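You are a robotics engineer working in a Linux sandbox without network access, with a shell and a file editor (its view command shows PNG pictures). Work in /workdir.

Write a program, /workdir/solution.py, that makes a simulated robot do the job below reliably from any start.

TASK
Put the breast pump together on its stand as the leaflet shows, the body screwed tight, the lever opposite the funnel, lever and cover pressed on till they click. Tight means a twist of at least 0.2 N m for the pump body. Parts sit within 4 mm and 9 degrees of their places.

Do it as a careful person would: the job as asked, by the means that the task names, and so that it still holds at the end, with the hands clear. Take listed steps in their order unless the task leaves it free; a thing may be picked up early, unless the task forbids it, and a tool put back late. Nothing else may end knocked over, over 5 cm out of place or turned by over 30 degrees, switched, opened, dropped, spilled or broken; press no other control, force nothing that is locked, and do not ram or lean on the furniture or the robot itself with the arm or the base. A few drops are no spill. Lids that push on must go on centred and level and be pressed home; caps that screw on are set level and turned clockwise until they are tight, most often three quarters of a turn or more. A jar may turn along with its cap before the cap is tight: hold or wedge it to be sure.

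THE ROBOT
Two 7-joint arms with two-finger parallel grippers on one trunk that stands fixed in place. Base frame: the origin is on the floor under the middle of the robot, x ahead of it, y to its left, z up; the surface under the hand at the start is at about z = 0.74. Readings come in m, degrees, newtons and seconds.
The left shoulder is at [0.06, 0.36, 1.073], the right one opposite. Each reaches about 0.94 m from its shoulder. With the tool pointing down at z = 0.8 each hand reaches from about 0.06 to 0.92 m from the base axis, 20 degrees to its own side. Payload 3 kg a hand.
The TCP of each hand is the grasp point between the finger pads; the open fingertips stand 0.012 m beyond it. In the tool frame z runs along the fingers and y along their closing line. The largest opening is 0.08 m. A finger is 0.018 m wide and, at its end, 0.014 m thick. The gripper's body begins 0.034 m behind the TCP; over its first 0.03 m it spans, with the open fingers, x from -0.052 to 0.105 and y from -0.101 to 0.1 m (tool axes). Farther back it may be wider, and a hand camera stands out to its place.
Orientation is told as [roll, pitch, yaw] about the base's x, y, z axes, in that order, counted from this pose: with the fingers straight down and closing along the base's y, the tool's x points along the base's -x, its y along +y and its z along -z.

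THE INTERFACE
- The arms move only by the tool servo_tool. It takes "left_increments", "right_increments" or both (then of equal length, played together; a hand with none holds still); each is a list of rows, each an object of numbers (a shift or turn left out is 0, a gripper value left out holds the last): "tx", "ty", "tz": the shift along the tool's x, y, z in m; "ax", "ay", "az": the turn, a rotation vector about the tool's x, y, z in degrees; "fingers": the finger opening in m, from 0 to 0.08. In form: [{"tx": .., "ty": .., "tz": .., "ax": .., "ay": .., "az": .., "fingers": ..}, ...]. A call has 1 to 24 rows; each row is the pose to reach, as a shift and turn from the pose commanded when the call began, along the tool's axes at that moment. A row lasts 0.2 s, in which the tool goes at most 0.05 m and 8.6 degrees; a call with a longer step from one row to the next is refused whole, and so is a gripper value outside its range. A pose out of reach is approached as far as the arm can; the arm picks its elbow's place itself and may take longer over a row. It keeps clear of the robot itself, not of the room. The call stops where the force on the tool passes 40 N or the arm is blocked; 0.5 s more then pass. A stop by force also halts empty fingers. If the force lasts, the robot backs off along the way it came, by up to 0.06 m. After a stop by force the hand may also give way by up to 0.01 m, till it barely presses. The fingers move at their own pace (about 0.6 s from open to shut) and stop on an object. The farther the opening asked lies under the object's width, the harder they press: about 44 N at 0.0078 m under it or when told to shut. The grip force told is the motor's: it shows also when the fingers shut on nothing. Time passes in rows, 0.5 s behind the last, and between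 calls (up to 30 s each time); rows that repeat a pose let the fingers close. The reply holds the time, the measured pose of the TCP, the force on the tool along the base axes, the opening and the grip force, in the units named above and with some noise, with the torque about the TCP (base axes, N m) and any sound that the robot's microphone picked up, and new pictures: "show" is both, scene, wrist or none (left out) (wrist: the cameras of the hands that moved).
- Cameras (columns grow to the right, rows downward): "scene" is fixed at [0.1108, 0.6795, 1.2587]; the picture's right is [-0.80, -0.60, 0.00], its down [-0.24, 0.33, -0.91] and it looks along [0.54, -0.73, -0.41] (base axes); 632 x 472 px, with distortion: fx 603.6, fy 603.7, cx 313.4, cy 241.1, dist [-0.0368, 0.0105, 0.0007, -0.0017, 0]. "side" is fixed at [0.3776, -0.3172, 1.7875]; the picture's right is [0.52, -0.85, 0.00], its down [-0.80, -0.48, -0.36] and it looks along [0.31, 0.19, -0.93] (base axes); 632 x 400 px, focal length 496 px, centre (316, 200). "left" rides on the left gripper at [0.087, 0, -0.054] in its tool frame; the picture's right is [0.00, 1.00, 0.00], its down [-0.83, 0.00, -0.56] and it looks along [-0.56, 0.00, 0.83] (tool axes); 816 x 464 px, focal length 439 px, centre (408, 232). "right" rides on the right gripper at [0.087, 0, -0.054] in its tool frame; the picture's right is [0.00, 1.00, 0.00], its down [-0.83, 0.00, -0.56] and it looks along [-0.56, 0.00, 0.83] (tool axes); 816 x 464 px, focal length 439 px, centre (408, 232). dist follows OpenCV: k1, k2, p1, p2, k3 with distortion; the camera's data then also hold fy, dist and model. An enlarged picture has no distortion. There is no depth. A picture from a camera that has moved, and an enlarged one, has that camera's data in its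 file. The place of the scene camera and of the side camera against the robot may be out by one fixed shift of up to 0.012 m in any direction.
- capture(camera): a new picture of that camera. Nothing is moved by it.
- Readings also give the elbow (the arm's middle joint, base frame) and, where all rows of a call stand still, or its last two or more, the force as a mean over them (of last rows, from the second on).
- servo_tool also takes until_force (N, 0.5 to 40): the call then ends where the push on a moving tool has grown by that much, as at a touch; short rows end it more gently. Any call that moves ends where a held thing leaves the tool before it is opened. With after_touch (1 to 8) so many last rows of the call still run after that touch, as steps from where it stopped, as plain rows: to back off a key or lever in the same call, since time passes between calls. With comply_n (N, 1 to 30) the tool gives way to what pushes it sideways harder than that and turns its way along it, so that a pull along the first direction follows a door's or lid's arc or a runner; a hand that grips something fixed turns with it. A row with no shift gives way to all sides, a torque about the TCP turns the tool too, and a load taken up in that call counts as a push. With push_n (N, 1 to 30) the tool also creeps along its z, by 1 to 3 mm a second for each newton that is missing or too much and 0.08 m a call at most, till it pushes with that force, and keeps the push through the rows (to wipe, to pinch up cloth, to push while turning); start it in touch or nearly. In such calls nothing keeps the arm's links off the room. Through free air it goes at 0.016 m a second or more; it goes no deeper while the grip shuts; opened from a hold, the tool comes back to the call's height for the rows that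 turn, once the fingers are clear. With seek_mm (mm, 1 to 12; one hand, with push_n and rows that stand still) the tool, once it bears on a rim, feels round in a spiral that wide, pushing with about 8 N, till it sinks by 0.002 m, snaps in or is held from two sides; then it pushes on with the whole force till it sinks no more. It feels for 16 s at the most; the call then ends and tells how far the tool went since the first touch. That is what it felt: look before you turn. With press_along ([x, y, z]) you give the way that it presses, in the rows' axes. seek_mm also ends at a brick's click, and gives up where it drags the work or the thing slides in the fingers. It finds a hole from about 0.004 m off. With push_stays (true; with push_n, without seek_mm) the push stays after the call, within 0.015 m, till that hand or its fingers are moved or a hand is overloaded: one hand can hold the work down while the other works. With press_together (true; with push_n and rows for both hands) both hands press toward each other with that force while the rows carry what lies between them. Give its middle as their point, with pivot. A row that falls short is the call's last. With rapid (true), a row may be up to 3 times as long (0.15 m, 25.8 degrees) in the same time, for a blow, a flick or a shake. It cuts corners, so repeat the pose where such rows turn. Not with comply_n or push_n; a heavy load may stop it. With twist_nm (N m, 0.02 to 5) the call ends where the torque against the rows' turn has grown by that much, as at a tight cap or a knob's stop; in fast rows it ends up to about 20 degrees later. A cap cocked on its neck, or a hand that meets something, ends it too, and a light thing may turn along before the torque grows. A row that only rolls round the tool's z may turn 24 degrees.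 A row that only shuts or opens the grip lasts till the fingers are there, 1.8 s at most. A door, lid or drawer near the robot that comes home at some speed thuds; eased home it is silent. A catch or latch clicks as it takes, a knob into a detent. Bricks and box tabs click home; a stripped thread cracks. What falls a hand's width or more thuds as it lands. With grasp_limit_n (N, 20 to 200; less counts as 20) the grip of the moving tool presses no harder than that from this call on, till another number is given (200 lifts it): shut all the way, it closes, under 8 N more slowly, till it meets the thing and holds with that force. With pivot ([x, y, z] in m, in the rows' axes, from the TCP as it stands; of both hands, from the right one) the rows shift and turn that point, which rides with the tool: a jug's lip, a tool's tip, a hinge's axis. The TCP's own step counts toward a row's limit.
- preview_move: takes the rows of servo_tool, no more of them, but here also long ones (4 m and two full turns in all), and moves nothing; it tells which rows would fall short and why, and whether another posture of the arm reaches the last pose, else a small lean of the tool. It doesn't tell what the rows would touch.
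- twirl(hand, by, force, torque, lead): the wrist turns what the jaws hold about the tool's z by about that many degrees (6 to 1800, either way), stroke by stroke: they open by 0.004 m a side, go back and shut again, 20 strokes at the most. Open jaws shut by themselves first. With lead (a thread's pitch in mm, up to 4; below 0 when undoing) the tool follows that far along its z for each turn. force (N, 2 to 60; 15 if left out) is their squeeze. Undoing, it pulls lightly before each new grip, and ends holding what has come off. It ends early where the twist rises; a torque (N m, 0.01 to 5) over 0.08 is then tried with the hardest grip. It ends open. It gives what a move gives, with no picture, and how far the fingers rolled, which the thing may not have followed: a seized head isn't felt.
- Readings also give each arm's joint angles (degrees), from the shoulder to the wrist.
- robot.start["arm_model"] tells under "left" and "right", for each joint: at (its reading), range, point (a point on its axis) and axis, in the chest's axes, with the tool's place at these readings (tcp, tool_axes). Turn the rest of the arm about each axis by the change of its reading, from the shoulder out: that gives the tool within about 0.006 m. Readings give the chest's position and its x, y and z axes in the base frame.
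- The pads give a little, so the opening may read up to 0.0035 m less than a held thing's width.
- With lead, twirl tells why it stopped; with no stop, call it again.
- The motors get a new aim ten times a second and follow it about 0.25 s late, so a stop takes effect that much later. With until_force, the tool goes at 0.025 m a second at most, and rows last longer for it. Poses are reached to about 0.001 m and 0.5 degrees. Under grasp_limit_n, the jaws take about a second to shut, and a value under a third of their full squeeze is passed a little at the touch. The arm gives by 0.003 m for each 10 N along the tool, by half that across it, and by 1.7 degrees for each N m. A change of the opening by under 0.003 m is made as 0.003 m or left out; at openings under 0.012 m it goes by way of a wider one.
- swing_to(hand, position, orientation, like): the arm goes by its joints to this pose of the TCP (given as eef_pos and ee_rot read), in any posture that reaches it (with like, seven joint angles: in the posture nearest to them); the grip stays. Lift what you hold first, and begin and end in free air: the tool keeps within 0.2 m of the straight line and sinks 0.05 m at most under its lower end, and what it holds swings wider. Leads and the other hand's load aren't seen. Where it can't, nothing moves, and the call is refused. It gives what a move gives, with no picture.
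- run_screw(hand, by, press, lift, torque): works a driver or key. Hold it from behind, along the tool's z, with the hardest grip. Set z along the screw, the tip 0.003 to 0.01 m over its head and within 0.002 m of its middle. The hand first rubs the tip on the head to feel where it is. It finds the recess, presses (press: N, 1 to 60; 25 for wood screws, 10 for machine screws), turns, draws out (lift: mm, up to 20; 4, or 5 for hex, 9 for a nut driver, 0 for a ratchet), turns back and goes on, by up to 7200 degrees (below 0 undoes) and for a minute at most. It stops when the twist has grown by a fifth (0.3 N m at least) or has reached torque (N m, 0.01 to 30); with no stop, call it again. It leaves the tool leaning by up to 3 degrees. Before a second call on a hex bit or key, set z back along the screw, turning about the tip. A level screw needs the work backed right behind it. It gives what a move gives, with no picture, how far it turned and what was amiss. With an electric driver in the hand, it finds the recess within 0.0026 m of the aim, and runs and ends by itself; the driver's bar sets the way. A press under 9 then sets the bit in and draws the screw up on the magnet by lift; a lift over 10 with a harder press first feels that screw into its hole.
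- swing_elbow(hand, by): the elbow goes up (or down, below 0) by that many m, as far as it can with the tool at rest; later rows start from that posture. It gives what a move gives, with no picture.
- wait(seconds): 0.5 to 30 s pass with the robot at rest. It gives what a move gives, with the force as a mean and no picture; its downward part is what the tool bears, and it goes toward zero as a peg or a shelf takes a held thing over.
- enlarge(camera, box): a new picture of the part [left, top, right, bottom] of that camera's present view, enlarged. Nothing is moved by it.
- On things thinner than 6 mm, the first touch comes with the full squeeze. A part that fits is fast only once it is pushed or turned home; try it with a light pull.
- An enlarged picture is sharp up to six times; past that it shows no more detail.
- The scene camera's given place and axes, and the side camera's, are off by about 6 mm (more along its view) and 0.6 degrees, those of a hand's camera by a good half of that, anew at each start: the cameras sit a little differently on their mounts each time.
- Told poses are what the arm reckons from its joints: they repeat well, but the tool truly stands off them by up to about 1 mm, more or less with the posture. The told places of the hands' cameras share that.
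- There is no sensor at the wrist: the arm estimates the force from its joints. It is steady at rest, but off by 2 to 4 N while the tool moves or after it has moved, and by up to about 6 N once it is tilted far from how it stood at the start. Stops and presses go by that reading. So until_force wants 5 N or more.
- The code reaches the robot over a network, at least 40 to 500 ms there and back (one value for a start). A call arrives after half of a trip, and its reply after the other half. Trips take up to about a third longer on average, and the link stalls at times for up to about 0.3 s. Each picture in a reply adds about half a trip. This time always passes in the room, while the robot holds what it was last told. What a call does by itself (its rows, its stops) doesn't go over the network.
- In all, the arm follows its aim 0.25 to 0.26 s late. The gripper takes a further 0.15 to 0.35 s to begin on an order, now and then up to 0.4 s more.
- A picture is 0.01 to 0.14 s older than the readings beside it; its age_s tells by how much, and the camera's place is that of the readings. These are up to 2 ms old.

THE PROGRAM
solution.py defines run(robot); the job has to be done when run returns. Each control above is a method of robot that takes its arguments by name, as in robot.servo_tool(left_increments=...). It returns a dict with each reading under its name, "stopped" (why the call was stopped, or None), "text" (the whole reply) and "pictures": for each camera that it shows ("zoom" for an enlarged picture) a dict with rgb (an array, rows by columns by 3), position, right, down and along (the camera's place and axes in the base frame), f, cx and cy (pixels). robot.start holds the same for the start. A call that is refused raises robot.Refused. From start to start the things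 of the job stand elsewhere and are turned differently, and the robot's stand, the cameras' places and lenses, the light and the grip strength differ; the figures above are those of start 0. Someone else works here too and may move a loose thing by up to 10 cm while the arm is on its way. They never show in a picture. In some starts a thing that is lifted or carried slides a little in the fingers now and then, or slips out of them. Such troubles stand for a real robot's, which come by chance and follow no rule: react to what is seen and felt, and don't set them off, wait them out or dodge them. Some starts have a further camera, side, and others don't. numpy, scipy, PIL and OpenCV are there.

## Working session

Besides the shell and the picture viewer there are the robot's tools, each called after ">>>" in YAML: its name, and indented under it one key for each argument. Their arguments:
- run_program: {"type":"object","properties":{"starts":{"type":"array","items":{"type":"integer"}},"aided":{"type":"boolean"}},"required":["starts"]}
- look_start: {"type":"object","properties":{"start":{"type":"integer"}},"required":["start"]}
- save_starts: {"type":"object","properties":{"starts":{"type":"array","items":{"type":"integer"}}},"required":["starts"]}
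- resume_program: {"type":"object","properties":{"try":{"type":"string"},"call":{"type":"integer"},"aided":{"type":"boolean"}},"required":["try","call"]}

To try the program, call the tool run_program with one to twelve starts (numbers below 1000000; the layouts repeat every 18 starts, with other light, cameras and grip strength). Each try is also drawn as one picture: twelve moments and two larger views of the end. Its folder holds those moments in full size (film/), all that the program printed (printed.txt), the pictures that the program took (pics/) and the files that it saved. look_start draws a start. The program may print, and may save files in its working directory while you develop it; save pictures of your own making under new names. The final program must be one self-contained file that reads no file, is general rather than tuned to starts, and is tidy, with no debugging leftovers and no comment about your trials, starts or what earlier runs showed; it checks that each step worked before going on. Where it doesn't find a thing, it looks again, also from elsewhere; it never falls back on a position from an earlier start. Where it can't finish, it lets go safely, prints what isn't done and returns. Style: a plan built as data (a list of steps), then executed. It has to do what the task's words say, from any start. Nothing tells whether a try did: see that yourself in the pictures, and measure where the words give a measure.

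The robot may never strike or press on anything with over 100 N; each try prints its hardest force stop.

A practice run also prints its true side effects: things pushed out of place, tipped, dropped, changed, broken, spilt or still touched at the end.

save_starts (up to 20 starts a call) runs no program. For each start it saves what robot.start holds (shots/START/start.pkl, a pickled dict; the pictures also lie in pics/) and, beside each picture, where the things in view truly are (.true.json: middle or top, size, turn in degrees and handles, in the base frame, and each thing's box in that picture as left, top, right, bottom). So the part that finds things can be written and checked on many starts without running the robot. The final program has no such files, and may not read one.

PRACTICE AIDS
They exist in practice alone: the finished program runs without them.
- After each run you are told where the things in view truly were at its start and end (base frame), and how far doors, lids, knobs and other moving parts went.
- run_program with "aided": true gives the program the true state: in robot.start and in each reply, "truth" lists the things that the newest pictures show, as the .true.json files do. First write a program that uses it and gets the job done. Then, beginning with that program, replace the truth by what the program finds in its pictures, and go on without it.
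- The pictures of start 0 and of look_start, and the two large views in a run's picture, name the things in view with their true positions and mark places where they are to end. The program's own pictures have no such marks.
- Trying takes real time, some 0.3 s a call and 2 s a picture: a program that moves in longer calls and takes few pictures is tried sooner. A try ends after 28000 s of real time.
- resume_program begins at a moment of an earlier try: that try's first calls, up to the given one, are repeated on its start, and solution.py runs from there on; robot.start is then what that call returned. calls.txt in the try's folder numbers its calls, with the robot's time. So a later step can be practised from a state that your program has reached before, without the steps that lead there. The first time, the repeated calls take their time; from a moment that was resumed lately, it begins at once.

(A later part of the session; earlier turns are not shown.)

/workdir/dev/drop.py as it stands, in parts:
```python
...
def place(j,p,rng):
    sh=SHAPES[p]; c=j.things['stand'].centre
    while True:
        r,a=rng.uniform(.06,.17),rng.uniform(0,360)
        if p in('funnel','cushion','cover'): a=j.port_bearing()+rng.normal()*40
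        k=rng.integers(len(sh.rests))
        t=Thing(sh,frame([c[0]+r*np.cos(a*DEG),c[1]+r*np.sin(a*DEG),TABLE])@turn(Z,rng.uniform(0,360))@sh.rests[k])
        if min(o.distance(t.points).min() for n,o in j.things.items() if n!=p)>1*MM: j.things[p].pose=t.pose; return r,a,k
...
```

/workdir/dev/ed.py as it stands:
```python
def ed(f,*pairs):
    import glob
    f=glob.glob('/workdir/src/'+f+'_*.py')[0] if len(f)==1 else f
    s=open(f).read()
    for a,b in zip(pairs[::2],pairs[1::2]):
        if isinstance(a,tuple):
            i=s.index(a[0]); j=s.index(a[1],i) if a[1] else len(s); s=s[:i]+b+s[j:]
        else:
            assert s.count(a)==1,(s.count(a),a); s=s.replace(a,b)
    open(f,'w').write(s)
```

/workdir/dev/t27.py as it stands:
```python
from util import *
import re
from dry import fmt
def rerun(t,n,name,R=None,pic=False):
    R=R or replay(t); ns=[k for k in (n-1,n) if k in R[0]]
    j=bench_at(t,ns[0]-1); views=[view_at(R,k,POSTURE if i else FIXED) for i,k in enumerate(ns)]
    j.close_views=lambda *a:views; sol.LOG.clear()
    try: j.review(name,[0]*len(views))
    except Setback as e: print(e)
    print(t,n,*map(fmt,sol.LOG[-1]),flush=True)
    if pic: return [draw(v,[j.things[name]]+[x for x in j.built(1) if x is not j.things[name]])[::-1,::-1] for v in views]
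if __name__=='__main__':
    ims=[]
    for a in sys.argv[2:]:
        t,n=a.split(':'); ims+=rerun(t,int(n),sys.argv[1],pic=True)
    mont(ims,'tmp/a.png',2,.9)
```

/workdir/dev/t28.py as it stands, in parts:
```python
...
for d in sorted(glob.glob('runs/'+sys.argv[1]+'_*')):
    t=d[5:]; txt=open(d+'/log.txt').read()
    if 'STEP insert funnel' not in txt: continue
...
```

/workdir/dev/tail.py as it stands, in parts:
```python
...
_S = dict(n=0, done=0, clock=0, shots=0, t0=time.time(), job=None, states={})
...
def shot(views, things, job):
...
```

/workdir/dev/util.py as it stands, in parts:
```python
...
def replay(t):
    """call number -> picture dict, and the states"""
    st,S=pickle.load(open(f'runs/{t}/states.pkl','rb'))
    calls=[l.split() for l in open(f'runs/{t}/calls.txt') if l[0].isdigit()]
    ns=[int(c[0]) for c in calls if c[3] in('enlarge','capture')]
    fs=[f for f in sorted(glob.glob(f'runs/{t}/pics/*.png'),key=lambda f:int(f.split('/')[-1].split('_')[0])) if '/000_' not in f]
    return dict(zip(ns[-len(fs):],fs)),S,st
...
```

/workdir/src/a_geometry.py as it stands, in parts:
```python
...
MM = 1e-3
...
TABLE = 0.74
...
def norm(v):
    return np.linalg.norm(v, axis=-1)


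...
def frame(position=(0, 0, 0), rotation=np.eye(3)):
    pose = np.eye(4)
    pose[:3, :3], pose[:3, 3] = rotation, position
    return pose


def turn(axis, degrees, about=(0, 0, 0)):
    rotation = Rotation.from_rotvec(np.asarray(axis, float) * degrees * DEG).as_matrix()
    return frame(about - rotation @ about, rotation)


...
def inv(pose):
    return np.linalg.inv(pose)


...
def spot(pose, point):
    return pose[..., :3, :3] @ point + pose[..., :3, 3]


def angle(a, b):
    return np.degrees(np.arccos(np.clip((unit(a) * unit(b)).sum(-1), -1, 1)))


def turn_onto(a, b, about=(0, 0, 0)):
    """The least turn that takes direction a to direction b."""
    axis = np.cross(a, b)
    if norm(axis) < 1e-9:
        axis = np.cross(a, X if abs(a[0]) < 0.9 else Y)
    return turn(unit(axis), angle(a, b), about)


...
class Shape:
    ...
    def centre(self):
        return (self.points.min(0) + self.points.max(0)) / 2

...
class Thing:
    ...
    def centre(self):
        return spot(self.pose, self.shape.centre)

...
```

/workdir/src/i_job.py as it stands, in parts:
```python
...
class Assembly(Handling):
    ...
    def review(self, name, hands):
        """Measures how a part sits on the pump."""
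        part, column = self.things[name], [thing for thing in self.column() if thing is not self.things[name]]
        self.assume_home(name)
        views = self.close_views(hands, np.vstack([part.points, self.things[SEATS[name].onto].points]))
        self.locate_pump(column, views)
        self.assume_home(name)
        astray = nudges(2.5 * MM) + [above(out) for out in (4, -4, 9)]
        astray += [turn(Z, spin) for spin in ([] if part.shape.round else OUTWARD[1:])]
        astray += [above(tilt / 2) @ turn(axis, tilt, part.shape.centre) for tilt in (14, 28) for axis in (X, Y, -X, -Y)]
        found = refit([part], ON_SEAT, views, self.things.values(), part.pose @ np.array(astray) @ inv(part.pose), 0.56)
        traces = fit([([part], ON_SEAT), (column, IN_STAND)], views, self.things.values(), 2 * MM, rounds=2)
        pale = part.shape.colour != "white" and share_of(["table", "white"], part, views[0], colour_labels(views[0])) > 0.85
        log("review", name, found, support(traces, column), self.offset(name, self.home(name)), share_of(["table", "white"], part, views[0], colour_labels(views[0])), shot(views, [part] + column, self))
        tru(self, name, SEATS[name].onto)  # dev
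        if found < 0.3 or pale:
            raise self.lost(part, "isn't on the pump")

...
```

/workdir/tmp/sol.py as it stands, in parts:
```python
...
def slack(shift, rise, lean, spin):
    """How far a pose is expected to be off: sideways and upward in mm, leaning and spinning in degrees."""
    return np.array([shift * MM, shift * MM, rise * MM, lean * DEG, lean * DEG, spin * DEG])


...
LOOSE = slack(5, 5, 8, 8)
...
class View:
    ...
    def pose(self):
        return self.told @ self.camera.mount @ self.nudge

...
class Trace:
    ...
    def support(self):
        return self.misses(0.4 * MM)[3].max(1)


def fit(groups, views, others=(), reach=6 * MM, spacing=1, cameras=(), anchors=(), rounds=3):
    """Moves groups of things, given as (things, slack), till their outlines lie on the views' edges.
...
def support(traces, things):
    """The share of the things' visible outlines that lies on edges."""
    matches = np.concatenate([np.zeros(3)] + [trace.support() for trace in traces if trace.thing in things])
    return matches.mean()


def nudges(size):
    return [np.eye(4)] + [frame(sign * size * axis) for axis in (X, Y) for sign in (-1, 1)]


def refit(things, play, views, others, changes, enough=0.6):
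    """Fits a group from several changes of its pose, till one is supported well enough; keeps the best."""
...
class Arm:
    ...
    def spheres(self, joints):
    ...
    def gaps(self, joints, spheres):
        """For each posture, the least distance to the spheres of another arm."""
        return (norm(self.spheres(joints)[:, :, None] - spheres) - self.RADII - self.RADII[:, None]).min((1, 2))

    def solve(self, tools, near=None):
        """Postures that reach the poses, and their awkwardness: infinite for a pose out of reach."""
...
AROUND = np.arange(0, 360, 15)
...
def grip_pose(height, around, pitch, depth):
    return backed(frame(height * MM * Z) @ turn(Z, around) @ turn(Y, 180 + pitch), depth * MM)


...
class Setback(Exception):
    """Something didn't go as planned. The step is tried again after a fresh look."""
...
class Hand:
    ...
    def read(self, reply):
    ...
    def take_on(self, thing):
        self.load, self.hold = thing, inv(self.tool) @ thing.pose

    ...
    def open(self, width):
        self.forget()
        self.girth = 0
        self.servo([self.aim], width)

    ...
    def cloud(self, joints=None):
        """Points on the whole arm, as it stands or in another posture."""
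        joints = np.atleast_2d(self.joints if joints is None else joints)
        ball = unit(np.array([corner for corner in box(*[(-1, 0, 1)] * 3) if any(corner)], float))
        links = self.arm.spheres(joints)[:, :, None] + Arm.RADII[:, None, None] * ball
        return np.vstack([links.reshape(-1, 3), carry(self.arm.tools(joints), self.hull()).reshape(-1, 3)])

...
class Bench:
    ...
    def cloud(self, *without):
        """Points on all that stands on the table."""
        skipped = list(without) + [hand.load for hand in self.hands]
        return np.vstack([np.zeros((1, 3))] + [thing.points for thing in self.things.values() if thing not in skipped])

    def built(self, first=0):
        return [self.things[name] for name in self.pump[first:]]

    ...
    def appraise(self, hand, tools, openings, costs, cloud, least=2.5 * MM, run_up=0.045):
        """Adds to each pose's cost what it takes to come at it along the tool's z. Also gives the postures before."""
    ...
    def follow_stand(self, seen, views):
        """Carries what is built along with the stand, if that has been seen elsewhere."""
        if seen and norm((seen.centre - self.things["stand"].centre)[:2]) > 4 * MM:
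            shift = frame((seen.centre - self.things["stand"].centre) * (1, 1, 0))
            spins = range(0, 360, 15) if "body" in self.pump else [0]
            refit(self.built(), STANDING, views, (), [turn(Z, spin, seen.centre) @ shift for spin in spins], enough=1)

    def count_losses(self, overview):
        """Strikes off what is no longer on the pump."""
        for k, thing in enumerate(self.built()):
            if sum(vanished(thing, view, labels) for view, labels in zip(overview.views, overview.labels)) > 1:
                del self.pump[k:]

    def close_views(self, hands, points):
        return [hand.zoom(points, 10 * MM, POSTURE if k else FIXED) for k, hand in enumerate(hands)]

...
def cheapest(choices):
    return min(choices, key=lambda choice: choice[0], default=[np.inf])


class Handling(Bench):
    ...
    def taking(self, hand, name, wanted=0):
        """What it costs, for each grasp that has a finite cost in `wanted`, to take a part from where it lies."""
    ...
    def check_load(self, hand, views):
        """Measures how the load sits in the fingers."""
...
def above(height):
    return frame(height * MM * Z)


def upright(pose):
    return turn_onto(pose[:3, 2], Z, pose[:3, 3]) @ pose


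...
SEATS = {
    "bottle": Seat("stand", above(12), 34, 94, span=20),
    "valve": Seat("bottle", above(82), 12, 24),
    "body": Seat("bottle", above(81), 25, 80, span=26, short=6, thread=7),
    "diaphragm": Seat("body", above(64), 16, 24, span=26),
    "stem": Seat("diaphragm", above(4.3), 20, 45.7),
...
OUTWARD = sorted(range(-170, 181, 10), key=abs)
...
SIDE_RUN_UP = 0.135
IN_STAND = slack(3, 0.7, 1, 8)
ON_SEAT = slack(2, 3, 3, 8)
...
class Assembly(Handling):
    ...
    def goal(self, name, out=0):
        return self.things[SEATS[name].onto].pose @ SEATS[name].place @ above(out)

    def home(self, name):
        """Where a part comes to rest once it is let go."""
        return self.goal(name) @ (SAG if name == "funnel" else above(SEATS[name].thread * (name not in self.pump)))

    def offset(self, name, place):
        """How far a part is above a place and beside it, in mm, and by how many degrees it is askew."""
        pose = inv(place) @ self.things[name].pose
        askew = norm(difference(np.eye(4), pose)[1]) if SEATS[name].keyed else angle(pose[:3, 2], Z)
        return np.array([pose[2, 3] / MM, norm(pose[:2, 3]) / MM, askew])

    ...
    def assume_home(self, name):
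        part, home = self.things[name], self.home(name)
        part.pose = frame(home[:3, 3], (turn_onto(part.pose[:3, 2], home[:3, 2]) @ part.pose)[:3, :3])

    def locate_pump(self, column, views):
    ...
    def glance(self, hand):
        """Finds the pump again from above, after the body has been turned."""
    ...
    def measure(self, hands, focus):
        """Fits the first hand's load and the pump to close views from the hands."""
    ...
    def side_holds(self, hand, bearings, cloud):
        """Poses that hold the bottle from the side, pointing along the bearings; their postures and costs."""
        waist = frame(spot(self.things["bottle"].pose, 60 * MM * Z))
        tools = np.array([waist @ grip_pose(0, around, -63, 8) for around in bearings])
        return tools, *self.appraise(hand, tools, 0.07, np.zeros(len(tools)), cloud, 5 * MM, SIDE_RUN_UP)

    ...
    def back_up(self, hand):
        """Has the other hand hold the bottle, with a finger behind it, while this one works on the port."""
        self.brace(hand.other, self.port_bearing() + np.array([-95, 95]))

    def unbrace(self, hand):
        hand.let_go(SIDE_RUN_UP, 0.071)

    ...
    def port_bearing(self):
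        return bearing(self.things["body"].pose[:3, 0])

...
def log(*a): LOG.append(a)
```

```bash
cd /workdir/dev && cat > e_.py <<'E'
from ed import ed
ed('e',('    def gaps(self','    def solve('),'''    def gaps(self, joints, cloud):
        """For each posture, the least distance from the arm's links to a cloud of points."""
        return (cKDTree(cloud).query(self.spheres(joints))[0] - self.RADII).min(1)

''')
ed('h','giver.arm.gaps(giving[[k]], taker.arm.spheres(taking[[k]])) > 0.04','giver.arm.gaps(giving[[k]], taker.cloud(taking[k])) > 0.04')
ed('g',('    def follow_stand(','    def count_losses('),'''    def follow_stand(self, seen, views):
        """Finds what is built again, where the stand has been seen."""
        stand, *column = self.built()
        moved = seen and norm((seen.centre - stand.centre)[:2]) > 4 * MM
        stand.pose = frame(np.r_[(seen or stand).centre[:2], TABLE])
        if column:
            foot = column[0].pose
            shift = frame((stand.centre - foot[:3, 3]) * (1, 1, 0)) @ upright(foot) @ inv(foot)
            spins = [turn(Z, spin, stand.centre) @ shift for spin in OUTWARD[:None if moved else 3]]
            refit(column, IN_STAND, views, [stand], spins if "body" in self.pump else spins[:1], enough=1)

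''','''# What is sought''','''OUTWARD = sorted(range(-168, 181, 12), key=abs)
# What is sought''')
ed('c','POSTURE = slack','IN_STAND = slack(3, 0.7, 1, 8)\nON_SEAT = slack(2, 3, 3, 8)\nPOSTURE = slack')
ed('i','''def upright(pose):
    return turn_onto(pose[:3, 2], Z, pose[:3, 3]) @ pose


''','',
'OUTWARD = sorted(range(-170, 181, 10), key=abs)\n','',
'IN_STAND = slack(3, 0.7, 1, 8)\nON_SEAT = slack(2, 3, 3, 8)\n','',
('    def column(self','    def goal('),'''    def column(self, but=None):
        """What stands upright in the stand, from the top down and put back at its known height; or else the stand."""
        for thing in self.built(1)[::-1]:
            thing.pose = frame((TABLE + SEATS["bottle"].place[2, 3] - self.things["bottle"].pose[2, 3]) * Z) @ thing.pose
        names = [name for name in self.pump[:0:-1] if name != but and not SEATS[name].slanted]
        return [self.things[name] for name in names or ["stand"]]

    def hanging(self, but=None):
        """The funnel with what is on it. It has play of its own."""
        return [self.things[name] for name in self.pump[1:] if name != but and SEATS[name].slanted]

''',
('    def locate_pump(','    def glance('),'''    def locate_pump(self, views, but=None):
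        """Fits the column to the views, and then what hangs on it. Returns these groups with their slack."""
        column, hanging, others = self.column(but), self.hanging(but), self.things.values()
        foot = column[-1].pose
        spins = [turn(Z, spin, foot[:3, 3]) @ upright(foot) @ inv(foot) for spin in (OUTWARD if len(column) > 2 else [0])]
        found = refit(column, IN_STAND, views, others, nudges(4 * MM) + spins[:5], 0.66, hanging)
        if found < 0.42:
            found = refit(column, IN_STAND, views, others, nudges(10 * MM) + spins[5:], 0.55, hanging)
        _S["found"] = [found]  # dev
        if hanging:
            found = min(found, refit(hanging, ON_SEAT, views, others, nudges(3 * MM) + [above(3), above(-3)], 0.6))
            _S["found"] += [found, self.offset("funnel", self.home("funnel"))]  # dev
        if found < 0.33:
            log("lost", found, shot(views, column + hanging, self))
            raise Setback("the pump isn't where it was")
        return [(column, IN_STAND)] + [(hanging, ON_SEAT)] * bool(hanging)

''',
'''        self.locate_pump(column, views)
        log("glance"''','''        self.locate_pump(views)
        log("glance"''',
('    def measure(','        astray = nudges'),'''    def measure(self, hands, focus):
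        """Fits the first hand's load and the pump to close views from the hands."""
        part, points = hands[0].load, np.vstack([thing.points for thing in self.built()])
        views = self.close_views(hands, np.vstack([points[norm(points - focus) < (0.125 if self.hanging() else 0.07)], part.points]))
        top, hold = self.column()[0], hands[0].hold  # dev
        was = top.pose  # dev
        self.check_load(hands[0], views)
        groups = [([part], LOOSE)] + self.locate_pump(views)
        fit(groups, views, self.things.values(), 2 * MM, rounds=2)
        log("measure", _S["found"], "pump", (top.pose - was)[:3, 3] * 1000, difference(was, top.pose)[1], angle(self.column()[-1].pose[:3, 2], Z), "hold", (inv(hands[0].tool) @ part.pose - hold)[:3, 3] * 1000, shot(views, [part] + self.column() + self.hanging(), self))
        hands[0].take_on(part)

    def review(self, name, hands):
        """Measures how a part sits on the pump."""
        part = self.things[name]
        self.assume_home(name)
        shown = [part, self.things[SEATS[name].onto], self.column(name)[0]]
        views = self.close_views(hands, np.vstack([thing.points for thing in shown]))
        groups = self.locate_pump(views, but=name)
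        self.assume_home(name)
''',
'traces = fit([([part], ON_SEAT), (column, IN_STAND)], views','fit([([part], ON_SEAT)] + groups, views',
'log("review", name, found, support(traces, column),','log("review", name, found, _S["found"],',
'shot(views, [part] + column, self))\n        tru','shot(views, [part] + self.column() + self.hanging(), self))\n        tru',
'''        if seat.slanted:
            self.back_up(hand)
        hands = [hand]''','''        if seat.slanted:
            self.back_up(hand, postures)
        hands = [hand]''',
'''        if seat.slanted:
            self.back_up(hand)
        unloaded''','''        if seat.slanted:
            self.back_up(hand, hand.arm.solve(tool[None], joints)[0])
        unloaded''',
'self.back_up(self.fitter)','self.back_up(self.fitter, self.fitter.joints)',
('    def side_holds(','        log("brace"'),'''    def side_holds(self, hand, bearings, cloud):
        """Poses that hold the bottle from the side, pointing along the bearings; their postures and costs."""
        waist = frame(spot(self.things["bottle"].pose, 60 * MM * Z))
        tools = np.array([waist @ grip_pose(0, around, -63, 8) for around in bearings])
        joints, costs = self.appraise(hand, tools, 0.07, np.zeros(len(tools)), cloud, 5 * MM, SIDE_RUN_UP)
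        return tools, hand.arm.solve(tools, joints)[0], costs

    def brace(self, hand, bearings, worker_joints):
        bearings, asides = np.array([(around + aside, aside) for around in bearings for aside in range(-18, 19, 6)]).T
        tools, joints, costs = self.side_holds(hand, bearings, self.cloud(*self.built()))
        costs += (asides / 15) ** 2 + crowding(hand, joints, worker_joints)
        cost, tool, joints = cheapest(zip(costs, tools, joints))
''',
('    def back_up(','    def unbrace('),'''    def back_up(self, hand, postures):
        """Has the other hand hold the bottle, with a finger behind it, while this one works on the port."""
        self.brace(hand.other, self.port_bearing() + FLANKS, postures)

''',
'PITCH = 3\n','FLANKS = np.array([-95, 95])\nPITCH = 3\n',
'self.brace(holder, [around])','self.brace(holder, [around], hand.joints)',
'''

class Assembly(''','''

def crowding(hand, postures, worker_joints):
    """The cost of the postures' nearness to the other arm."""
    return 6 * np.exp(-hand.arm.gaps(postures, hand.other.cloud(worker_joints)) / 0.012)


class Assembly(''',
'''            tools, holding, costs = self.side_holds(hand.other, AROUND, cloud)
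            holders = hand.other.arm.spheres(hand.other.arm.solve(tools, holding)[0])
''','''            holding, costs = self.side_holds(hand.other, AROUND, cloud)[1:]
''','np.isfinite(costs)), (-95, 95))','np.isfinite(costs)), FLANKS)',
('                awkward += more + 20','        cost, self.fitter, around'),'''                cost = costs[k] + np.sort(awkward + more)[1] / 2 + 3 * far
                cost += crowding(hand.other, holding[[k]], np.vstack([joints, drawn]))[0]
                choices.append((cost, hand, AROUND[k] + side))
''')
ed('a','def difference(','''def upright(pose):
    return turn_onto(pose[:3, 2], Z, pose[:3, 3]) @ pose


def difference(''')
ed('c',('def refit(',''),'''def refit(things, play, views, others, changes, enough=0.6, riders=()):
    """Fits a group from several changes of its pose, till one is supported well enough; keeps the best.

    Riders move with the group but have no say in the fit.
    """
    moving = [*things, *riders]
    starts, best = [thing.pose for thing in moving], (-1, None)
    for change, reach in [(changes[0], 2.5 * MM)] + [(change, 6 * MM) for change in changes]:
        for thing, start in zip(moving, starts):
            thing.pose = change @ start
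        found = support(fit([(things, play)], views, others, reach), things)
        if found > best[0] + 0.025:
            best = found, things[0].pose @ inv(starts[0])
        if best[0] > enough:
            break
    for thing, start in zip(moving, starts):
        thing.pose = best[1] @ start
    return best[0]


''')
E
python3 e_.py; cd ..; sed -n 1,110p src/a_geometry.py
```

```text
"""Puts the breast pump together on its stand.

The parts are known by their shapes. Both hand cameras survey the table, and the outlines of the
shapes are fitted to the pictures. Grasps, hand-overs and arm postures are chosen by testing
candidates for reach and clearance. PLAN, at the end of the file, lists the leaflet's steps.
Lengths are in metres, except in the tables of shapes, where they are in millimetres.
"""
import itertools
from contextlib import suppress
from dataclasses import dataclass, field
from functools import cache, cached_property

import cv2
import numpy as np
from scipy import ndimage
from scipy.sparse.csgraph import dijkstra
from scipy.spatial import ConvexHull, cKDTree
from scipy.spatial.transform import Rotation

MM = 1e-3
DEG = np.pi / 180
TABLE = 0.74
X, Y, Z = np.eye(3)


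# ------------------------------------------------------------------ frames

def norm(v):
    return np.linalg.norm(v, axis=-1)


def unit(v):
    return v / np.maximum(norm(v), 1e-12)[..., None]


def frame(position=(0, 0, 0), rotation=np.eye(3)):
    pose = np.eye(4)
    pose[:3, :3], pose[:3, 3] = rotation, position
    return pose


def turn(axis, degrees, about=(0, 0, 0)):
    rotation = Rotation.from_rotvec(np.asarray(axis, float) * degrees * DEG).as_matrix()
    return frame(about - rotation @ about, rotation)


def twist(six, about=(0, 0, 0)):
    """A shift and a rotation vector (radians) about a point, as a frame."""
    return frame(six[:3]) @ turn(six[3:], 1 / DEG, about)


def inv(pose):
    return np.linalg.inv(pose)


def carry(pose, points):
    """Points moved by one pose, or by each of a stack of poses."""
    return points @ np.swapaxes(pose[..., :3, :3], -1, -2) + pose[..., None, :3, 3]


def spot(pose, point):
    return pose[..., :3, :3] @ point + pose[..., :3, 3]


def angle(a, b):
    return np.degrees(np.arccos(np.clip((unit(a) * unit(b)).sum(-1), -1, 1)))


def turn_onto(a, b, about=(0, 0, 0)):
    """The least turn that takes direction a to direction b."""
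    axis = np.cross(a, b)
    if norm(axis) < 1e-9:
        axis = np.cross(a, X if abs(a[0]) < 0.9 else Y)
    return turn(unit(axis), angle(a, b), about)


def upright(pose):
    return turn_onto(pose[:3, 2], Z, pose[:3, 3]) @ pose


def difference(start, end):
    """Shift and rotation vector (degrees) from one pose to another, in the first one's axes."""
    step = inv(start) @ end
    return step[:3, 3], Rotation.from_matrix(step[:3, :3]).as_rotvec(degrees=True)


def bearing(direction):
    return np.degrees(np.arctan2(direction[..., 1], direction[..., 0]))


def wrap(degrees):
    return (degrees + 180) % 360 - 180


def fractions(length, step):
    count = max(1, int(round(length / step)))
    return (np.arange(count) + 0.5) / count


# ------------------------------------------------------------------ solids

class Lathe:
    """A profile of (radius, height) pairs, counter-clockwise, swept round the z axis."""

    def __init__(self, profile, place=np.eye(4), rings=True):
        self.profile = np.array(profile, float) * MM
        self.place, self.back, self.rings = place, inv(place), rings
        self.side = np.roll(self.profile, -1, 0) - self.profile
        self.normal = unit(self.side[:, ::-1] * [1, -1])
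```

```bash
cd /workdir/dev && cat > e_.py <<'E'
from ed import ed
ed('i','''        views = self.close_views(hands, np.vstack([points[norm(points - focus) < (0.125 if self.hanging() else 0.07)], part.points]))
''','''        shown = [part.points, points[norm(points - focus) < 0.07], self.column()[0].points]
        views = self.close_views(hands, np.vstack(shown))
''','part, points = hands[0].load, np.vstack([thing.points for thing in self.built()])','part, points = hands[0].load, np.vstack([thing.points for thing in self.column() + self.hanging()])')
E
python3 e_.py; cd ..; cat > dev/t29.py <<'E'
from t27 import *
for d in sorted(glob.glob('runs/'+sys.argv[1])):
    t=d[5:]; R=replay(t)
    for n,name,rest in re.findall(r'#(\d+) \S+ review (%s) (.*)'%sys.argv[2],open(d+'/log.txt').read()):
        if int(n) in R[0]: t0=time.time(); rerun(t,int(n),name,R); print('        was',rest,'%.1fs'%(time.time()-t0))
E
python3 dev/t29.py '029_start[34]*' 'cushion|cover' 2>&1 | tail -50; python3 dev/t29.py '028_start[23][23]' 'cushion'
```

```text
029_start36 547 review cushion 0.782 (0.675 0.608 [0.15 0.52 0.77]) [0.3 0.2 1.6] 0.0339 
        was 0.779 0.634 [0.3 0.3 1.5] 0.0339 v547.jpg 0.6s
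029_start36 584 review cover 0.793 (0.704 0.508 [-0.39 1.19 0.43]) [0.41 0.71 0.21] 1 
        was 0.793 0.678 [0.16 0.11 0.31] 1 v584.jpg 0.9s
029_start37 468 review cushion 0.769 (0.704 0.554 [1.18 0.76 1.11]) [0.4 0.1 2] 0.0192 
        was 0.77 0.582 [0.4 0.4 2.3] 0.0203 v468.jpg 0.9s
029_start37 506 review cover 0.733 (0.711 0.56 [0.27 0.96 1.41]) [-0.12 0.17 0.75] 1 
        was 0.733 0.674 [0.29 0.28 0.56] 1 v506.jpg 0.9s
029_start38 448 review cushion 0.805 (0.7 0.61 [-0.05 0.22 0.37]) [0.3 0.4 1.6] 0.0108 
        was 0.804 0.642 [0.3 0.4 1.7] 0.0108 v448.jpg 0.5s
029_start38 487 review cover 0.851 (0.73 0.624 [-0.08 0.66 0.73]) [0.15 0.49 0.14] 1 
        was 0.851 0.695 [0.17 0.3 0.15] 1 v487.jpg 0.5s
029_start39 690 review cushion 0.658 (0.708 0.655 [-0.11 0.53 0.24]) [2.5 1.3 3.9] 0.058 
        was 0.657 0.67 [2.6 1.3 3.9] 0.0585 v690.jpg 0.5s
029_start39 712 review cushion 0.668 (0.72 0.663 [-0.11 0.44 0.24]) [1.8 1.6 3.9] 0.0584 
        was 0.665 0.677 [1.8 1.6 3.9] 0.0584 v712.jpg 0.4s
029_start39 751 review cover 0.819 (0.709 0.625 [-0.22 1.25 0.41]) [-0.02 0.58 0.11] 1 
        was 0.818 0.656 [-0.01 0.14 0.44] 1 v751.jpg 0.6s
029_start40 461 review cushion 0.65 (0.701 0.701 [-0.1 0.33 1.18]) [1.1 0.8 1.5] 0.228 
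        was 0.582 0.488 [3 1.5 3.2] 0.255 v461.jpg 0.5s
029_start40 484 review cushion 0.6 (0.702 0.702 [-0.2 0.3 2]) [0.4 2.2 3.5] 0.0594 
        was 0.597 0.573 [0.3 0.2 2.3] 0.0298 v484.jpg 0.5s
029_start41 465 review cushion 0.818 (0.649 0.56 [-0.06 0.27 0.68]) [0.4 0.3 2] 0.0101 
        was 0.817 0.58 [0.4 0.5 2.4] 0.0101 v465.jpg 2.7s
029_start41 552 review cover 0.752 (0.625 0.475 [-1 2.9 1.1]) [-0 0.5 2] 1 
        was 0.752 0.606 [0.29 0.18 0.63] 1 v552.jpg 2.7s
029_start42 476 review cushion 0.747 (0.676 0.63 [1.07 0.48 0.39]) [0.4 0.2 2.3] 0.0387 
        was 0.746 0.62 [0.4 0.2 2.4] 0.0385 v476.jpg 0.5s
029_start42 513 review cover 0.811 (0.648 0.565 [0.3 0.6 1.6]) [0.25 0.42 0.27] 1 
        was 0.811 0.587 [0.2 0.8 1.9] 1 v513.jpg 2.5s
029_start43 460 review cushion 0.634 (0.733 0.733 [0.22 0.63 0.76]) [1.2 2.1 3.8] 0.0626 
        was 0.63 0.74 [1.2 2 3.8] 0.0622 v460.jpg 0.5s
029_start43 500 review cover 0.845 (0.631 0.627 [0.4 1.8 0.7]) [0.25 0.61 0.46] 1 
        was 0.832 0.622 [0.2 1.12 0.38] 1 v500.jpg 1.9s
028_start22 494 review cushion 0.648 (0.646 0.646 [-0.08 0.34 0.43]) [0.6 2.5 3.9] 0.0514 
        was 0.642 0.668 [0.6 2.6 4] 0.0513 v494.jpg 2.0s
028_start22 515 review cushion 0.646 (0.655 0.655 [-0.23 0.29 1.08]) [0.5 2.8 4.1] 0.0507 
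        was 0.869 0.682 [0.2 0.4 1.6] 0.00341 v515.jpg 1.9s
028_start32 488 review cushion 0.679 (0.634 0.62 [0.52 0.58 0.23]) [0.09 0.36 1.31] 0.0302 
        was 0.679 0.626 [0.11 0.34 1.29] 0.0302 v488.jpg 2.1s
028_start33 468 review cushion 0.603 (0.722 0.713 [-0.01 0.52 0.8]) [0.6 0.3 1.6] 0.0448 
        was 0.532 0.713 [1.1 3.5 0.4] 0.148 v468.jpg 0.5s
028_start33 489 review cushion 0.642 (0.707 0.689 [-0.3 0.38 0.63]) [0.2 0.5 1.6] 0.0284 
        was 0.568 0.701 [-0.2 5.3 6.7] 0.0709 v489.jpg 0.5s
```

```bash
cd /workdir && sed -i 's/@ inv(part.pose), 0.56)/@ inv(part.pose), 0.7)/' src/i_job.py && (python3 dev/dry.py 'range(0,18)' > tmp/d0.txt 2>&1 &) ; sleep 3; python3 dev/t29.py '029_start*' '\w+' 2>&1 | paste - - | sed 's/029_start//; s/review //; s/ *\t *was/ | was/; s/ v[0-9]*.jpg//' | sort -k3,3 | awk '{print}' | cut -c1-150 | grep -v "bottle\|valve\|diaph"
```

```text
25 174 body 0.691 (0.65) [-1.19 0.32 1] 0.999 | was 0.691 0.663 [-1.19 0.32 1] 0.999 3.4s
25 253 body 0.681 (0.569) [-0.11 0.17 1.24] 0.998 | was 0.681 0.563 [-0.11 0.17 1.24] 0.998 3.5s
36 174 body 0.698 (0.635) [-1.8 0.5 1] 1 | was 0.698 0.641 [-1.8 0.5 1] 1 3.4s
36 260 body 0.701 (0.561) [-0.68 0.29 0.56] 1 | was 0.701 0.559 [-0.68 0.29 0.56] 1 0.6s
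37 179 body 0.675 (0.638) [-1 1.5 2.4] 1 | was 0.58 0.643 [-1 1.5 2.4] 1 3.3s
37 265 body 0.722 (0.658) [-0.04 0.38 0.18] 1 | was 0.722 0.667 [-0.04 0.38 0.18] 1 0.6s
38 150 body 0.697 (0.744) [-1.1 0.17 0.47] 1 | was 0.697 0.736 [-1.1 0.17 0.47] 1 3.0s
38 247 body 0.737 (0.646) [-0.45 0.16 0.21] 0.993 | was 0.737 0.664 [-0.45 0.16 0.21] 0.993 0.6s
39 289 body 0.684 (0.68) [-1.1 0.8 1.8] 0.999 | was 0.684 0.687 [-1.1 0.8 1.8] 0.999 3.1s
39 371 body 0.709 (0.583) [-0.3 0.9 2.5] 1 | was 0.709 0.631 [-0.3 0.9 2.5] 1 0.6s
40 183 body 0.704 (0.795) [-1.2 0.6 1.6] 1 | was 0.704 0.795 [-1.2 0.6 1.6] 1 0.3s
40 253 body 0.714 (0.436) [-0.12 0.12 1.21] 1 | was 0.571 0.503 [-0.05 0.13 1.19] 0.939 1.2s
41 180 body 0.716 (0.55) [-1.04 0.17 0.41] 1 | was 0.716 0.554 [-1.04 0.17 0.41] 1 0.6s
41 265 body 0.728 (0.569) [-0.15 0.19 0.2] 0.999 | was 0.728 0.584 [-0.03 0.29 0.88] 0.999 0.6s
42 164 body 0.683 (0.6) [-0.82 1.1 1.35] 1 | was 0.683 0.601 [-0.82 1.1 1.35] 1 3.4s
42 261 body 0.707 (0.556) [-0.55 0.16 0.56] 0.999 | was 0.707 0.596 [-0.55 0.16 0.56] 0.999 0.6s
43 176 body 0.726 (0.734) [-1.11 0.09 0.48] 0.999 | was 0.726 0.739 [-1.11 0.09 0.48] 0.999 0.3s
43 256 body 0.727 (0.588) [-0 0.5 2.2] 1 | was 0.727 0.589 [-0 0.5 2.2] 1 0.5s
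36 584 cover 0.793 (0.704 0.508 [-0.39 1.19 0.43]) [0.41 0.71 0.21] 1 | was 0.793 0.678 [0.16 0.11 0.31] 1 0.9s
37 506 cover 0.733 (0.711 0.56 [0.27 0.96 1.41]) [-0.12 0.17 0.75] 1 | was 0.733 0.674 [0.29 0.28 0.56] 1 0.9s
38 487 cover 0.851 (0.73 0.624 [-0.08 0.66 0.73]) [0.15 0.49 0.14] 1 | was 0.851 0.695 [0.17 0.3 0.15] 1 0.5s
39 751 cover 0.819 (0.709 0.625 [-0.22 1.25 0.41]) [-0.02 0.58 0.11] 1 | was 0.818 0.656 [-0.01 0.14 0.44] 1 0.7s
41 552 cover 0.752 (0.625 0.475 [-1 2.9 1.1]) [-0 0.5 2] 1 | was 0.752 0.606 [0.29 0.18 0.63] 1 2.8s
42 513 cover 0.811 (0.648 0.565 [0.3 0.6 1.6]) [0.25 0.42 0.27] 1 | was 0.811 0.587 [0.2 0.8 1.9] 1 2.6s
43 500 cover 0.845 (0.631 0.627 [0.4 1.8 0.7]) [0.25 0.61 0.46] 1 | was 0.832 0.622 [0.2 1.12 0.38] 1 1.8s
36 547 cushion 0.782 (0.675 0.608 [0.15 0.52 0.77]) [0.3 0.2 1.6] 0.0339 | was 0.779 0.634 [0.3 0.3 1.5] 0.0339 0.5s
37 468 cushion 0.769 (0.704 0.554 [1.18 0.76 1.11]) [0.4 0.1 2] 0.0192 | was 0.77 0.582 [0.4 0.4 2.3] 0.0203 1.0s
38 448 cushion 0.805 (0.7 0.61 [-0.05 0.22 0.37]) [0.3 0.4 1.6] 0.0108 | was 0.804 0.642 [0.3 0.4 1.7] 0.0108 0.5s
39 690 cushion 0.834 (0.708 0.655 [-0.11 0.53 0.24]) [0.15 0.63 1.47] 0.000439 | was 0.657 0.67 [2.6 1.3 3.9] 0.0585 0.6s
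39 712 cushion 0.839 (0.72 0.663 [-0.11 0.44 0.24]) [0.2 0.6 1.5] 0.000673 | was 0.665 0.677 [1.8 1.6 3.9] 0.0584 0.5s
40 461 cushion 0.807 (0.701 0.701 [-0.1 0.33 1.18]) [0.3 0.3 2] 0.2 | was 0.582 0.488 [3 1.5 3.2] 0.255 0.6s
40 484 cushion 0.832 (0.702 0.702 [-0.2 0.3 2]) [0.3 0.4 2] 0.0301 | was 0.597 0.573 [0.3 0.2 2.3] 0.0298 0.6s
41 465 cushion 0.818 (0.649 0.56 [-0.06 0.27 0.68]) [0.4 0.3 2] 0.0101 | was 0.817 0.58 [0.4 0.5 2.4] 0.0101 2.8s
42 476 cushion 0.747 (0.676 0.63 [1.07 0.48 0.39]) [0.4 0.2 2.3] 0.0387 | was 0.746 0.62 [0.4 0.2 2.4] 0.0385 0.5s
43 460 cushion 0.818 (0.733 0.733 [0.22 0.63 0.76]) [0.2 0.5 1.7] 0.00912 | was 0.63 0.74 [1.2 2 3.8] 0.0622 0.5s
36 511 funnel 0.636 (0.695) [-0.27 0.4 0.38] 1 | was 0.636 0.695 [-0.27 0.4 0.38] 1 1.3s
37 431 funnel 0.546 (0.691) [-0.07 0.48 0.43] 0.997 | was 0.546 0.689 [-0.07 0.48 0.43] 0.997 1.3s
38 411 funnel 0.627 (0.658) [-0.22 0.1 0.22] 0.996 | was 0.627 0.658 [-0.22 0.1 0.22] 0.996 3.5s
39 651 funnel 0.636 (0.641) [-0.47 0.36 0.67] 1 | was 0.636 0.64 [-0.47 0.36 0.67] 1 3.5s
40 422 funnel 0.706 (0.674) [-1 1.2 4.6] 1 | was 0.706 0.685 [-1 1.2 4.6] 1 0.5s
41 426 funnel 0.584 (0.651) [-0.15 0.08 0.14] 1 | was 0.584 0.651 [-0.15 0.08 0.14] 1 3.5s
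42 440 funnel 0.606 (0.608) [-0.06 0.48 1.31] 0.997 | was 0.606 0.61 [-0.06 0.48 1.31] 0.997 3.4s
43 421 funnel 0.718 (0.675) [-0.28 0.19 0.27] 1 | was 0.718 0.675 [-0.28 0.19 0.27] 1 0.5s
36 474 lever 0.743 (0.641) [0.19 0.32 0.31] 0.0144 | was 0.743 0.649 [0.19 0.32 0.31] 0.0144 2.1s
37 393 lever 0.747 (0.662) [0.19 0.56 1.33] 0.00813 | was 0.747 0.667 [0.19 0.56 1.33] 0.00813 0.5s
38 372 lever 0.774 (0.686) [0.25 0.07 0.54] 0.0203 | was 0.774 0.692 [0.25 0.07 0.54] 0.0203 0.5s
39 612 lever 0.74 (0.659) [0.37 0.29 0.47] 0.0062 | was 0.74 0.658 [0.37 0.29 0.47] 0.0062 2.1s
40 384 lever 0.778 (0.679) [0.44 0.14 0.59] 0.00544 | was 0.778 0.673 [0.44 0.14 0.59] 0.00544 0.5s
41 390 lever 0.756 (0.685) [0.1 0.21 0.63] 0.0206 | was 0.756 0.687 [0.1 0.21 0.63] 0.0206 0.5s
42 403 lever 0.732 (0.577) [0.46 0.59 0.3] 0.0111 | was 0.732 0.587 [0.46 0.59 0.3] 0.0111 2.1s
43 384 lever 0.73 (0.635) [0.3 0.1 2.4] 0.0129 | was 0.73 0.633 [0.3 0.1 2.4] 0.0129 2.1s
25 328 stem 0.777 (0.761) [0.26 0.14 0.19] 0.000212 | was 0.777 0.761 [0.26 0.14 0.19] 0.000212 0.4s
36 427 stem 0.796 (0.748) [0.19 0.11 0.44] 0.00141 | was 0.796 0.748 [0.19 0.11 0.44] 0.00141 0.3s
37 341 stem 0.786 (0.736) [0.28 0.32 0.41] 0.000575 | was 0.786 0.736 [0.28 0.32 0.41] 0.000575 0.3s
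38 323 stem 0.785 (0.756) [0.23 0.89 0.41] 0.00021 | was 0.785 0.758 [0.23 0.89 0.41] 0.00021 0.3s
39 451 stem 0.767 (0.766) [0.24 0.74 0.09] 0.00202 | was 0.767 0.766 [0.24 0.74 0.09] 0.00202 0.3s
40 337 stem 0.81 (0.765) [0.34 0.5 0.25] 0 | was 0.81 0.765 [0.34 0.5 0.25] 0 0.4s
41 345 stem 0.785 (0.742) [0.3 0.78 0.49] 0.0003 | was 0.785 0.742 [0.3 0.78 0.49] 0.0003 0.3s
42 352 stem 0.752 (0.775) [0.33 0.08 0.29] 0.00204 | was 0.752 0.775 [0.33 0.08 0.29] 0.00204 0.3s
43 331 stem 0.798 (0.769) [0.29 0.39 0.35] 0.00219 | was 0.798 0.769 [0.29 0.39 0.35] 0.00219 0.4s
```

```bash
cd /workdir && for s in 25 34 36 39 41; do echo "== $s"; grep -B3 -A9 SETBACK runs/029_start$s/log.txt | grep -v " find (" | sed 's/survey.*\(stand([^)]*)\)/survey \1/' | cut -c1-210; done
```

```text
== 25
#390 687s grip 56.6 55.8 [0.16 -0.06 -0.27] 36.1
#393 690s in hand 0.759 [-0.1 -1.7 0.4] [-2.5 1.2 -0] v393.jpg
#394 694s TEXT swing_to heard: thud / stopped (left hand): the held thing left the tool; the commanded pose is now the measured one
#395 696s SETBACK the funnel has slipped out of the fingers
#439 764s survey stand(500 -130 764 0) bottle(501 -131 798 0) valve(500 -132 845 0) body(482 -133 872 0) diaphragm(501 -132 908 0) stem(501 -132 924 0) lever(522 -130 877 0) cushion(762 283 762 0) funnel(308 -2
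#439 764s STEP insert funnel 1
#439 764s fetch funnel right 6.32 0.025 [-1.2 1.2 17] [0.35 -0.35 0.87] (0.754 inf)
#444 779s inspect 0.837 [307.9 -218.8 769.8] v444.jpg
#447 786s grip 24.1 25 [-0.01 0.23 -0.45] 36
== 34
#134 179s inspect 0.822 [861.2 342.7 760.1] v134.jpg
#137 184s grip 45.7 46.8 [-0.17 0.58 -0.26] 35.8
#139 187s TEXT servo_tool stopped in row 3 (left hand): the held thing left the tool; the commanded pose is now the measured one
#140 188s SETBACK the body has slipped out of the fingers
#185 244s survey stand(400 30 765 0) bottle(400 31 799 0) valve(400 31 846 0) cushion(562 192 762 0) stem(604 -126 763 0) body(865 313 761 88) cover(799 96 752 0) diaphragm(487 -71 752 0) lever(743 -372 760 93)
#185 244s STEP insert body 1
#185 244s fetch body left 6.43 0.0468 [-1.3 -3.1 7.6] [0.37 0.89 0.26] (0.294 0.212)
#189 266s inspect 0.825 [865 312.3 760.4] v189.jpg
#192 272s grip 46.1 46.8 [-0.11 -0.06 0.34] 36.1
== 36
#281 406s grip 28.1 43 [-0.6 -0.19 -0.58] 19.5
#284 409s in hand 0.59 [-0.75 0.39 0.69] [0.22 0.08 0] v284.jpg
#285 411s TEXT servo_tool heard: thud / stopped in row 4 (left hand): the held thing left the tool; the commanded pose is now the measured one
#286 412s SETBACK the diaphragm has slipped out of the fingers
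#329 462s survey stand(440 -40 764 0) bottle(442 -40 798 0) valve(442 -40 845 0) body(448 -23 872 0) lever(850 -371 761 93) cushion(727 203 762 0) cover(508 127 752 0) stem(672 -268 763 0) diaphragm(834 15 760 
#329 462s STEP insert diaphragm 1
#329 462s fetch diaphragm left 24.5 0.043 [-7.6 3.1 22.7] [0.89 -0.37 -0.26] (0.176 0.236)
#333 480s inspect 0.733 [833.7 15.4 759.2] v333.jpg
#336 485s grip 26.8 43 [0.11 -0.03 -0.17] 24.1
== 39
#61 102s STEP insert bottle 0
#61 102s fetch bottle right 0.496 0.037 [-0 -0 92] [0 0 -1] (0.142 0.119)
#67 112s inspect 0.0952 [748.7 -27.2 765.1] v067.jpg
#67 112s SETBACK the bottle isn't where it was
#109 169s survey stand(570 -129 763 0) post(747 -243 787 0) diaphragm(846 80 752 0) cushion(555 159 762 0) cover(815 458 752 0) body(784 286 760 88) stem(832 -61 763 0) bottle(688 -54 787 0) lever(758 -153 761 
#109 169s STEP insert bottle 1
#109 169s fetch bottle right 0.24 0.037 [-0 -0 92] [0 0 -1] (0.142 0.119)
#113 195s inspect 0.772 [688 -54.2 786.9] v113.jpg
#116 201s grip 33.8 37 [-0.31 -0.4 -0.26] 32
#119 203s in hand 0.693 [0.14 -0.41 0.93] [0.46 0.02 -0] v119.jpg
#120 206s TEXT swing_to stopped (right hand): the held thing left the tool; the commanded pose is now the measured one
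#121 208s SETBACK the bottle has slipped out of the fingers
#164 266s survey stand(570 -129 763 0) diaphragm(845 80 752 0) cushion(555 159 762 0) body(784 286 760 88) cover(815 458 752 0) stem(832 -61 763 0) lever(758 -153 761 92) valve(548 36 752 0) funnel(581 276 770 
--
#461 782s hand over 4.53 [0.79 -0.61 -0]
#461 782s meeting 8.63 [0.47 0.19 0.91] [48.6 24.2 4.7 111.8 2.3 24.1 -99] [-4.9 20.5 4.4 126.9 52.8 87.7 66.6]
#464 791s TEXT swing_to stopped (right hand): the held thing left the tool; the commanded pose is now the measured one
#465 793s SETBACK the lever has slipped out of the fingers
#513 858s survey stand(570 -129 765 0) bottle(572 -129 799 1) valve(572 -128 846 1) body(553 -126 873 0) diaphragm(571 -129 909 0) stem(571 -128 925 0) lever(769 176 761 93) cushion(555 159 762 0) cover(815 458
#513 858s STEP insert lever 1
#513 858s fetch lever left 9.3 0.0228 [-6 28.2 11.4] [-0 -1 -0] (1.11 1.04)
#517 878s inspect 0.876 [768.4 176.2 760.7] v517.jpg
#520 884s grip 22.5 22.8 [0.07 -0.53 0.06] 31.6
#522 887s TEXT servo_tool stopped in row 3 (left hand): the held thing left the tool; the commanded pose is now the measured one
#523 888s SETBACK the lever has slipped out of the fingers
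#566 946s survey stand(570 -129 765 0) bottle(572 -129 799 1) valve(572 -128 846 1) body(553 -126 873 0) diaphragm(571 -129 909 0) stem(571 -128 925 0) lever(742 249 760 91) cushion(555 159 762 0) cover(815 458
#566 946s STEP insert lever 2
#566 946s fetch lever left 9.37 0.0228 [6 -22.2 11.4] [-0.26 0.97 -0] (1.11 1.04)
#570 964s inspect 0.865 [742.1 248.7 760.5] v570.jpg
#573 970s grip 22.5 22.8 [-0.14 -0.58 -0.5] 31.8
== 41
#465 693s fetch cover left 0.627 0.018 [-0 0 22.5] [0 -0 -1] (0.442 inf)
#469 702s inspect 0.829 [667.8 481.9 752.2] v469.jpg
#472 708s grip 0 18 [-0.22 0.21 -0.17] 23.9
#473 709s SETBACK the left hand didn't get hold of a part
#515 762s survey stand(391 -18 765 0) bottle(390 -20 800 0) valve(390 -20 847 0) body(401 -5 874 0) diaphragm(391 -20 910 0) stem(391 -19 925 0) lever(378 -37 879 0) funnel(428 30 910 50) cushion(431 35 914 52)
#515 762s STEP insert cover 1
#515 762s fetch cover left 0.622 0.018 [-0 0 22.5] [0 -0 -1] (0.442 inf)
#519 772s inspect 0.82 [693.4 400.8 752.2] v519.jpg
#522 777s grip 16.8 18 [0.02 0.24 -0.08] 35.5
```

```bash
cd /workdir && sleep 500; cat tmp/d0.txt
```

```text
0 ok [0.44 -0.04] sta:l1 bot:l0 val:r2 bod:r5 m screw:r3@135 face:l3@70 dia:l1 ste:r0 lev:r9 m fun:l1 cus:l1 cov:l1 40s
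1 ok [0.45 -0.12] sta:l0 bot:l0 val:l1 bod:r8 m screw:r3@105 face:l4@40 dia:l0 ste:l0 lev:r9 m fun:l1 cus:l2 cov:l1 38s
2 ok [0.49 0.1] bot:l0 val:l0 bod:l5 m screw:l3@195 face:l3@40 dia:r0 ste:r0 lev:r10 m fun:l1 cus:l1 cov:l1 32s
3 ok [0.57 -0.13] sta:l0 bot:r0 val:r0 bod:l5 m screw:r3@75 face:l7@440 dia:l2 ste:r2 lev:r10 m fun:l1 cus:l1 cov:l1 42s
4 ok [0.61 0.12] sta:l0 bot:r1 val:l1 bod:l8 m screw:r3@90 face:l7@200 dia:r0 ste:l0 lev:r9 m fun:l2 cus:l3 cov:l1 43s
5 ok [0.41 -0.01] sta:l1 bot:r0 val:l1 bod:r6 m screw:l3@210 face:l3@55 dia:l1 ste:l0 lev:r10 m fun:l1 cus:l1 cov:l1 39s
6 ok [0.5 -0.12] sta:l0 bot:l0 val:l1 bod:l0 screw:l3@225 face:l4@70 dia:l0 ste:l1 lev:r9 m fun:l1 cus:l1 cov:l1 38s
7 ok [0.5 -0.13] sta:l0 bot:r0 val:l1 bod:l6 m screw:r2@90 face:l4@40 dia:l1 ste:l0 lev:r11 m fun:l1 cus:l1 cov:l1 33s
8 ok [0.48 0.05] bot:l1 val:r0 bod:l5 m screw:r3@90 face:l3@40 dia:r0 ste:r1 lev:r10 m fun:l1 cus:l1 cov:l2 39s
9 ok [0.45 -0.02] sta:r1 bot:r2 val:l0 bod:l12 m screw:l3@225 face:l3@55 dia:l0 ste:l1 lev:l10 m fun:l1 cus:l1 cov:l1 37s
10 ok [0.59 0.07] sta:l0 bot:l0 val:l0 bod:l6 m screw:r3@135 face:l4@40 dia:r0 ste:r0 lev:r12 m fun:l1 cus:l2 cov:l2 35s
11 ok [0.52 0.11] sta:l0 bot:r0 val:l1 bod:l6 m screw:l3@255 face:l3@40 dia:l1 ste:r1 lev:r10 m fun:l0 cus:l1 cov:l1 36s
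12 ok [0.62 0.09] sta:l0 bot:l0 val:l0 bod:r7 m screw:r3@120 face:l7@185 dia:l0 ste:r1 lev:r10 m fun:l2 cus:l2 cov:l2 34s
13 ok [0.39 0] sta:l1 bot:l1 val:l1 bod:l6 m screw:r3@105 face:l3@25 dia:l1 ste:l1 lev:r10 m fun:l1 cus:l2 cov:l1 35s
14 ok [0.58 -0.15] sta:r1 bot:r0 val:l2 bod:r6 m screw:l3@240 face:l7@440 dia:r0 ste:l1 lev:r11 m fun:l1 cus:l2 cov:l1 42s
15 ok [0.65 -0.04] sta:r0 bot:r0 val:l0 bod:l6 m screw:l3@240 face:l7@185 dia:r0 ste:r0 lev:r10 m fun:l1 cus:l2 cov:l1 37s
```

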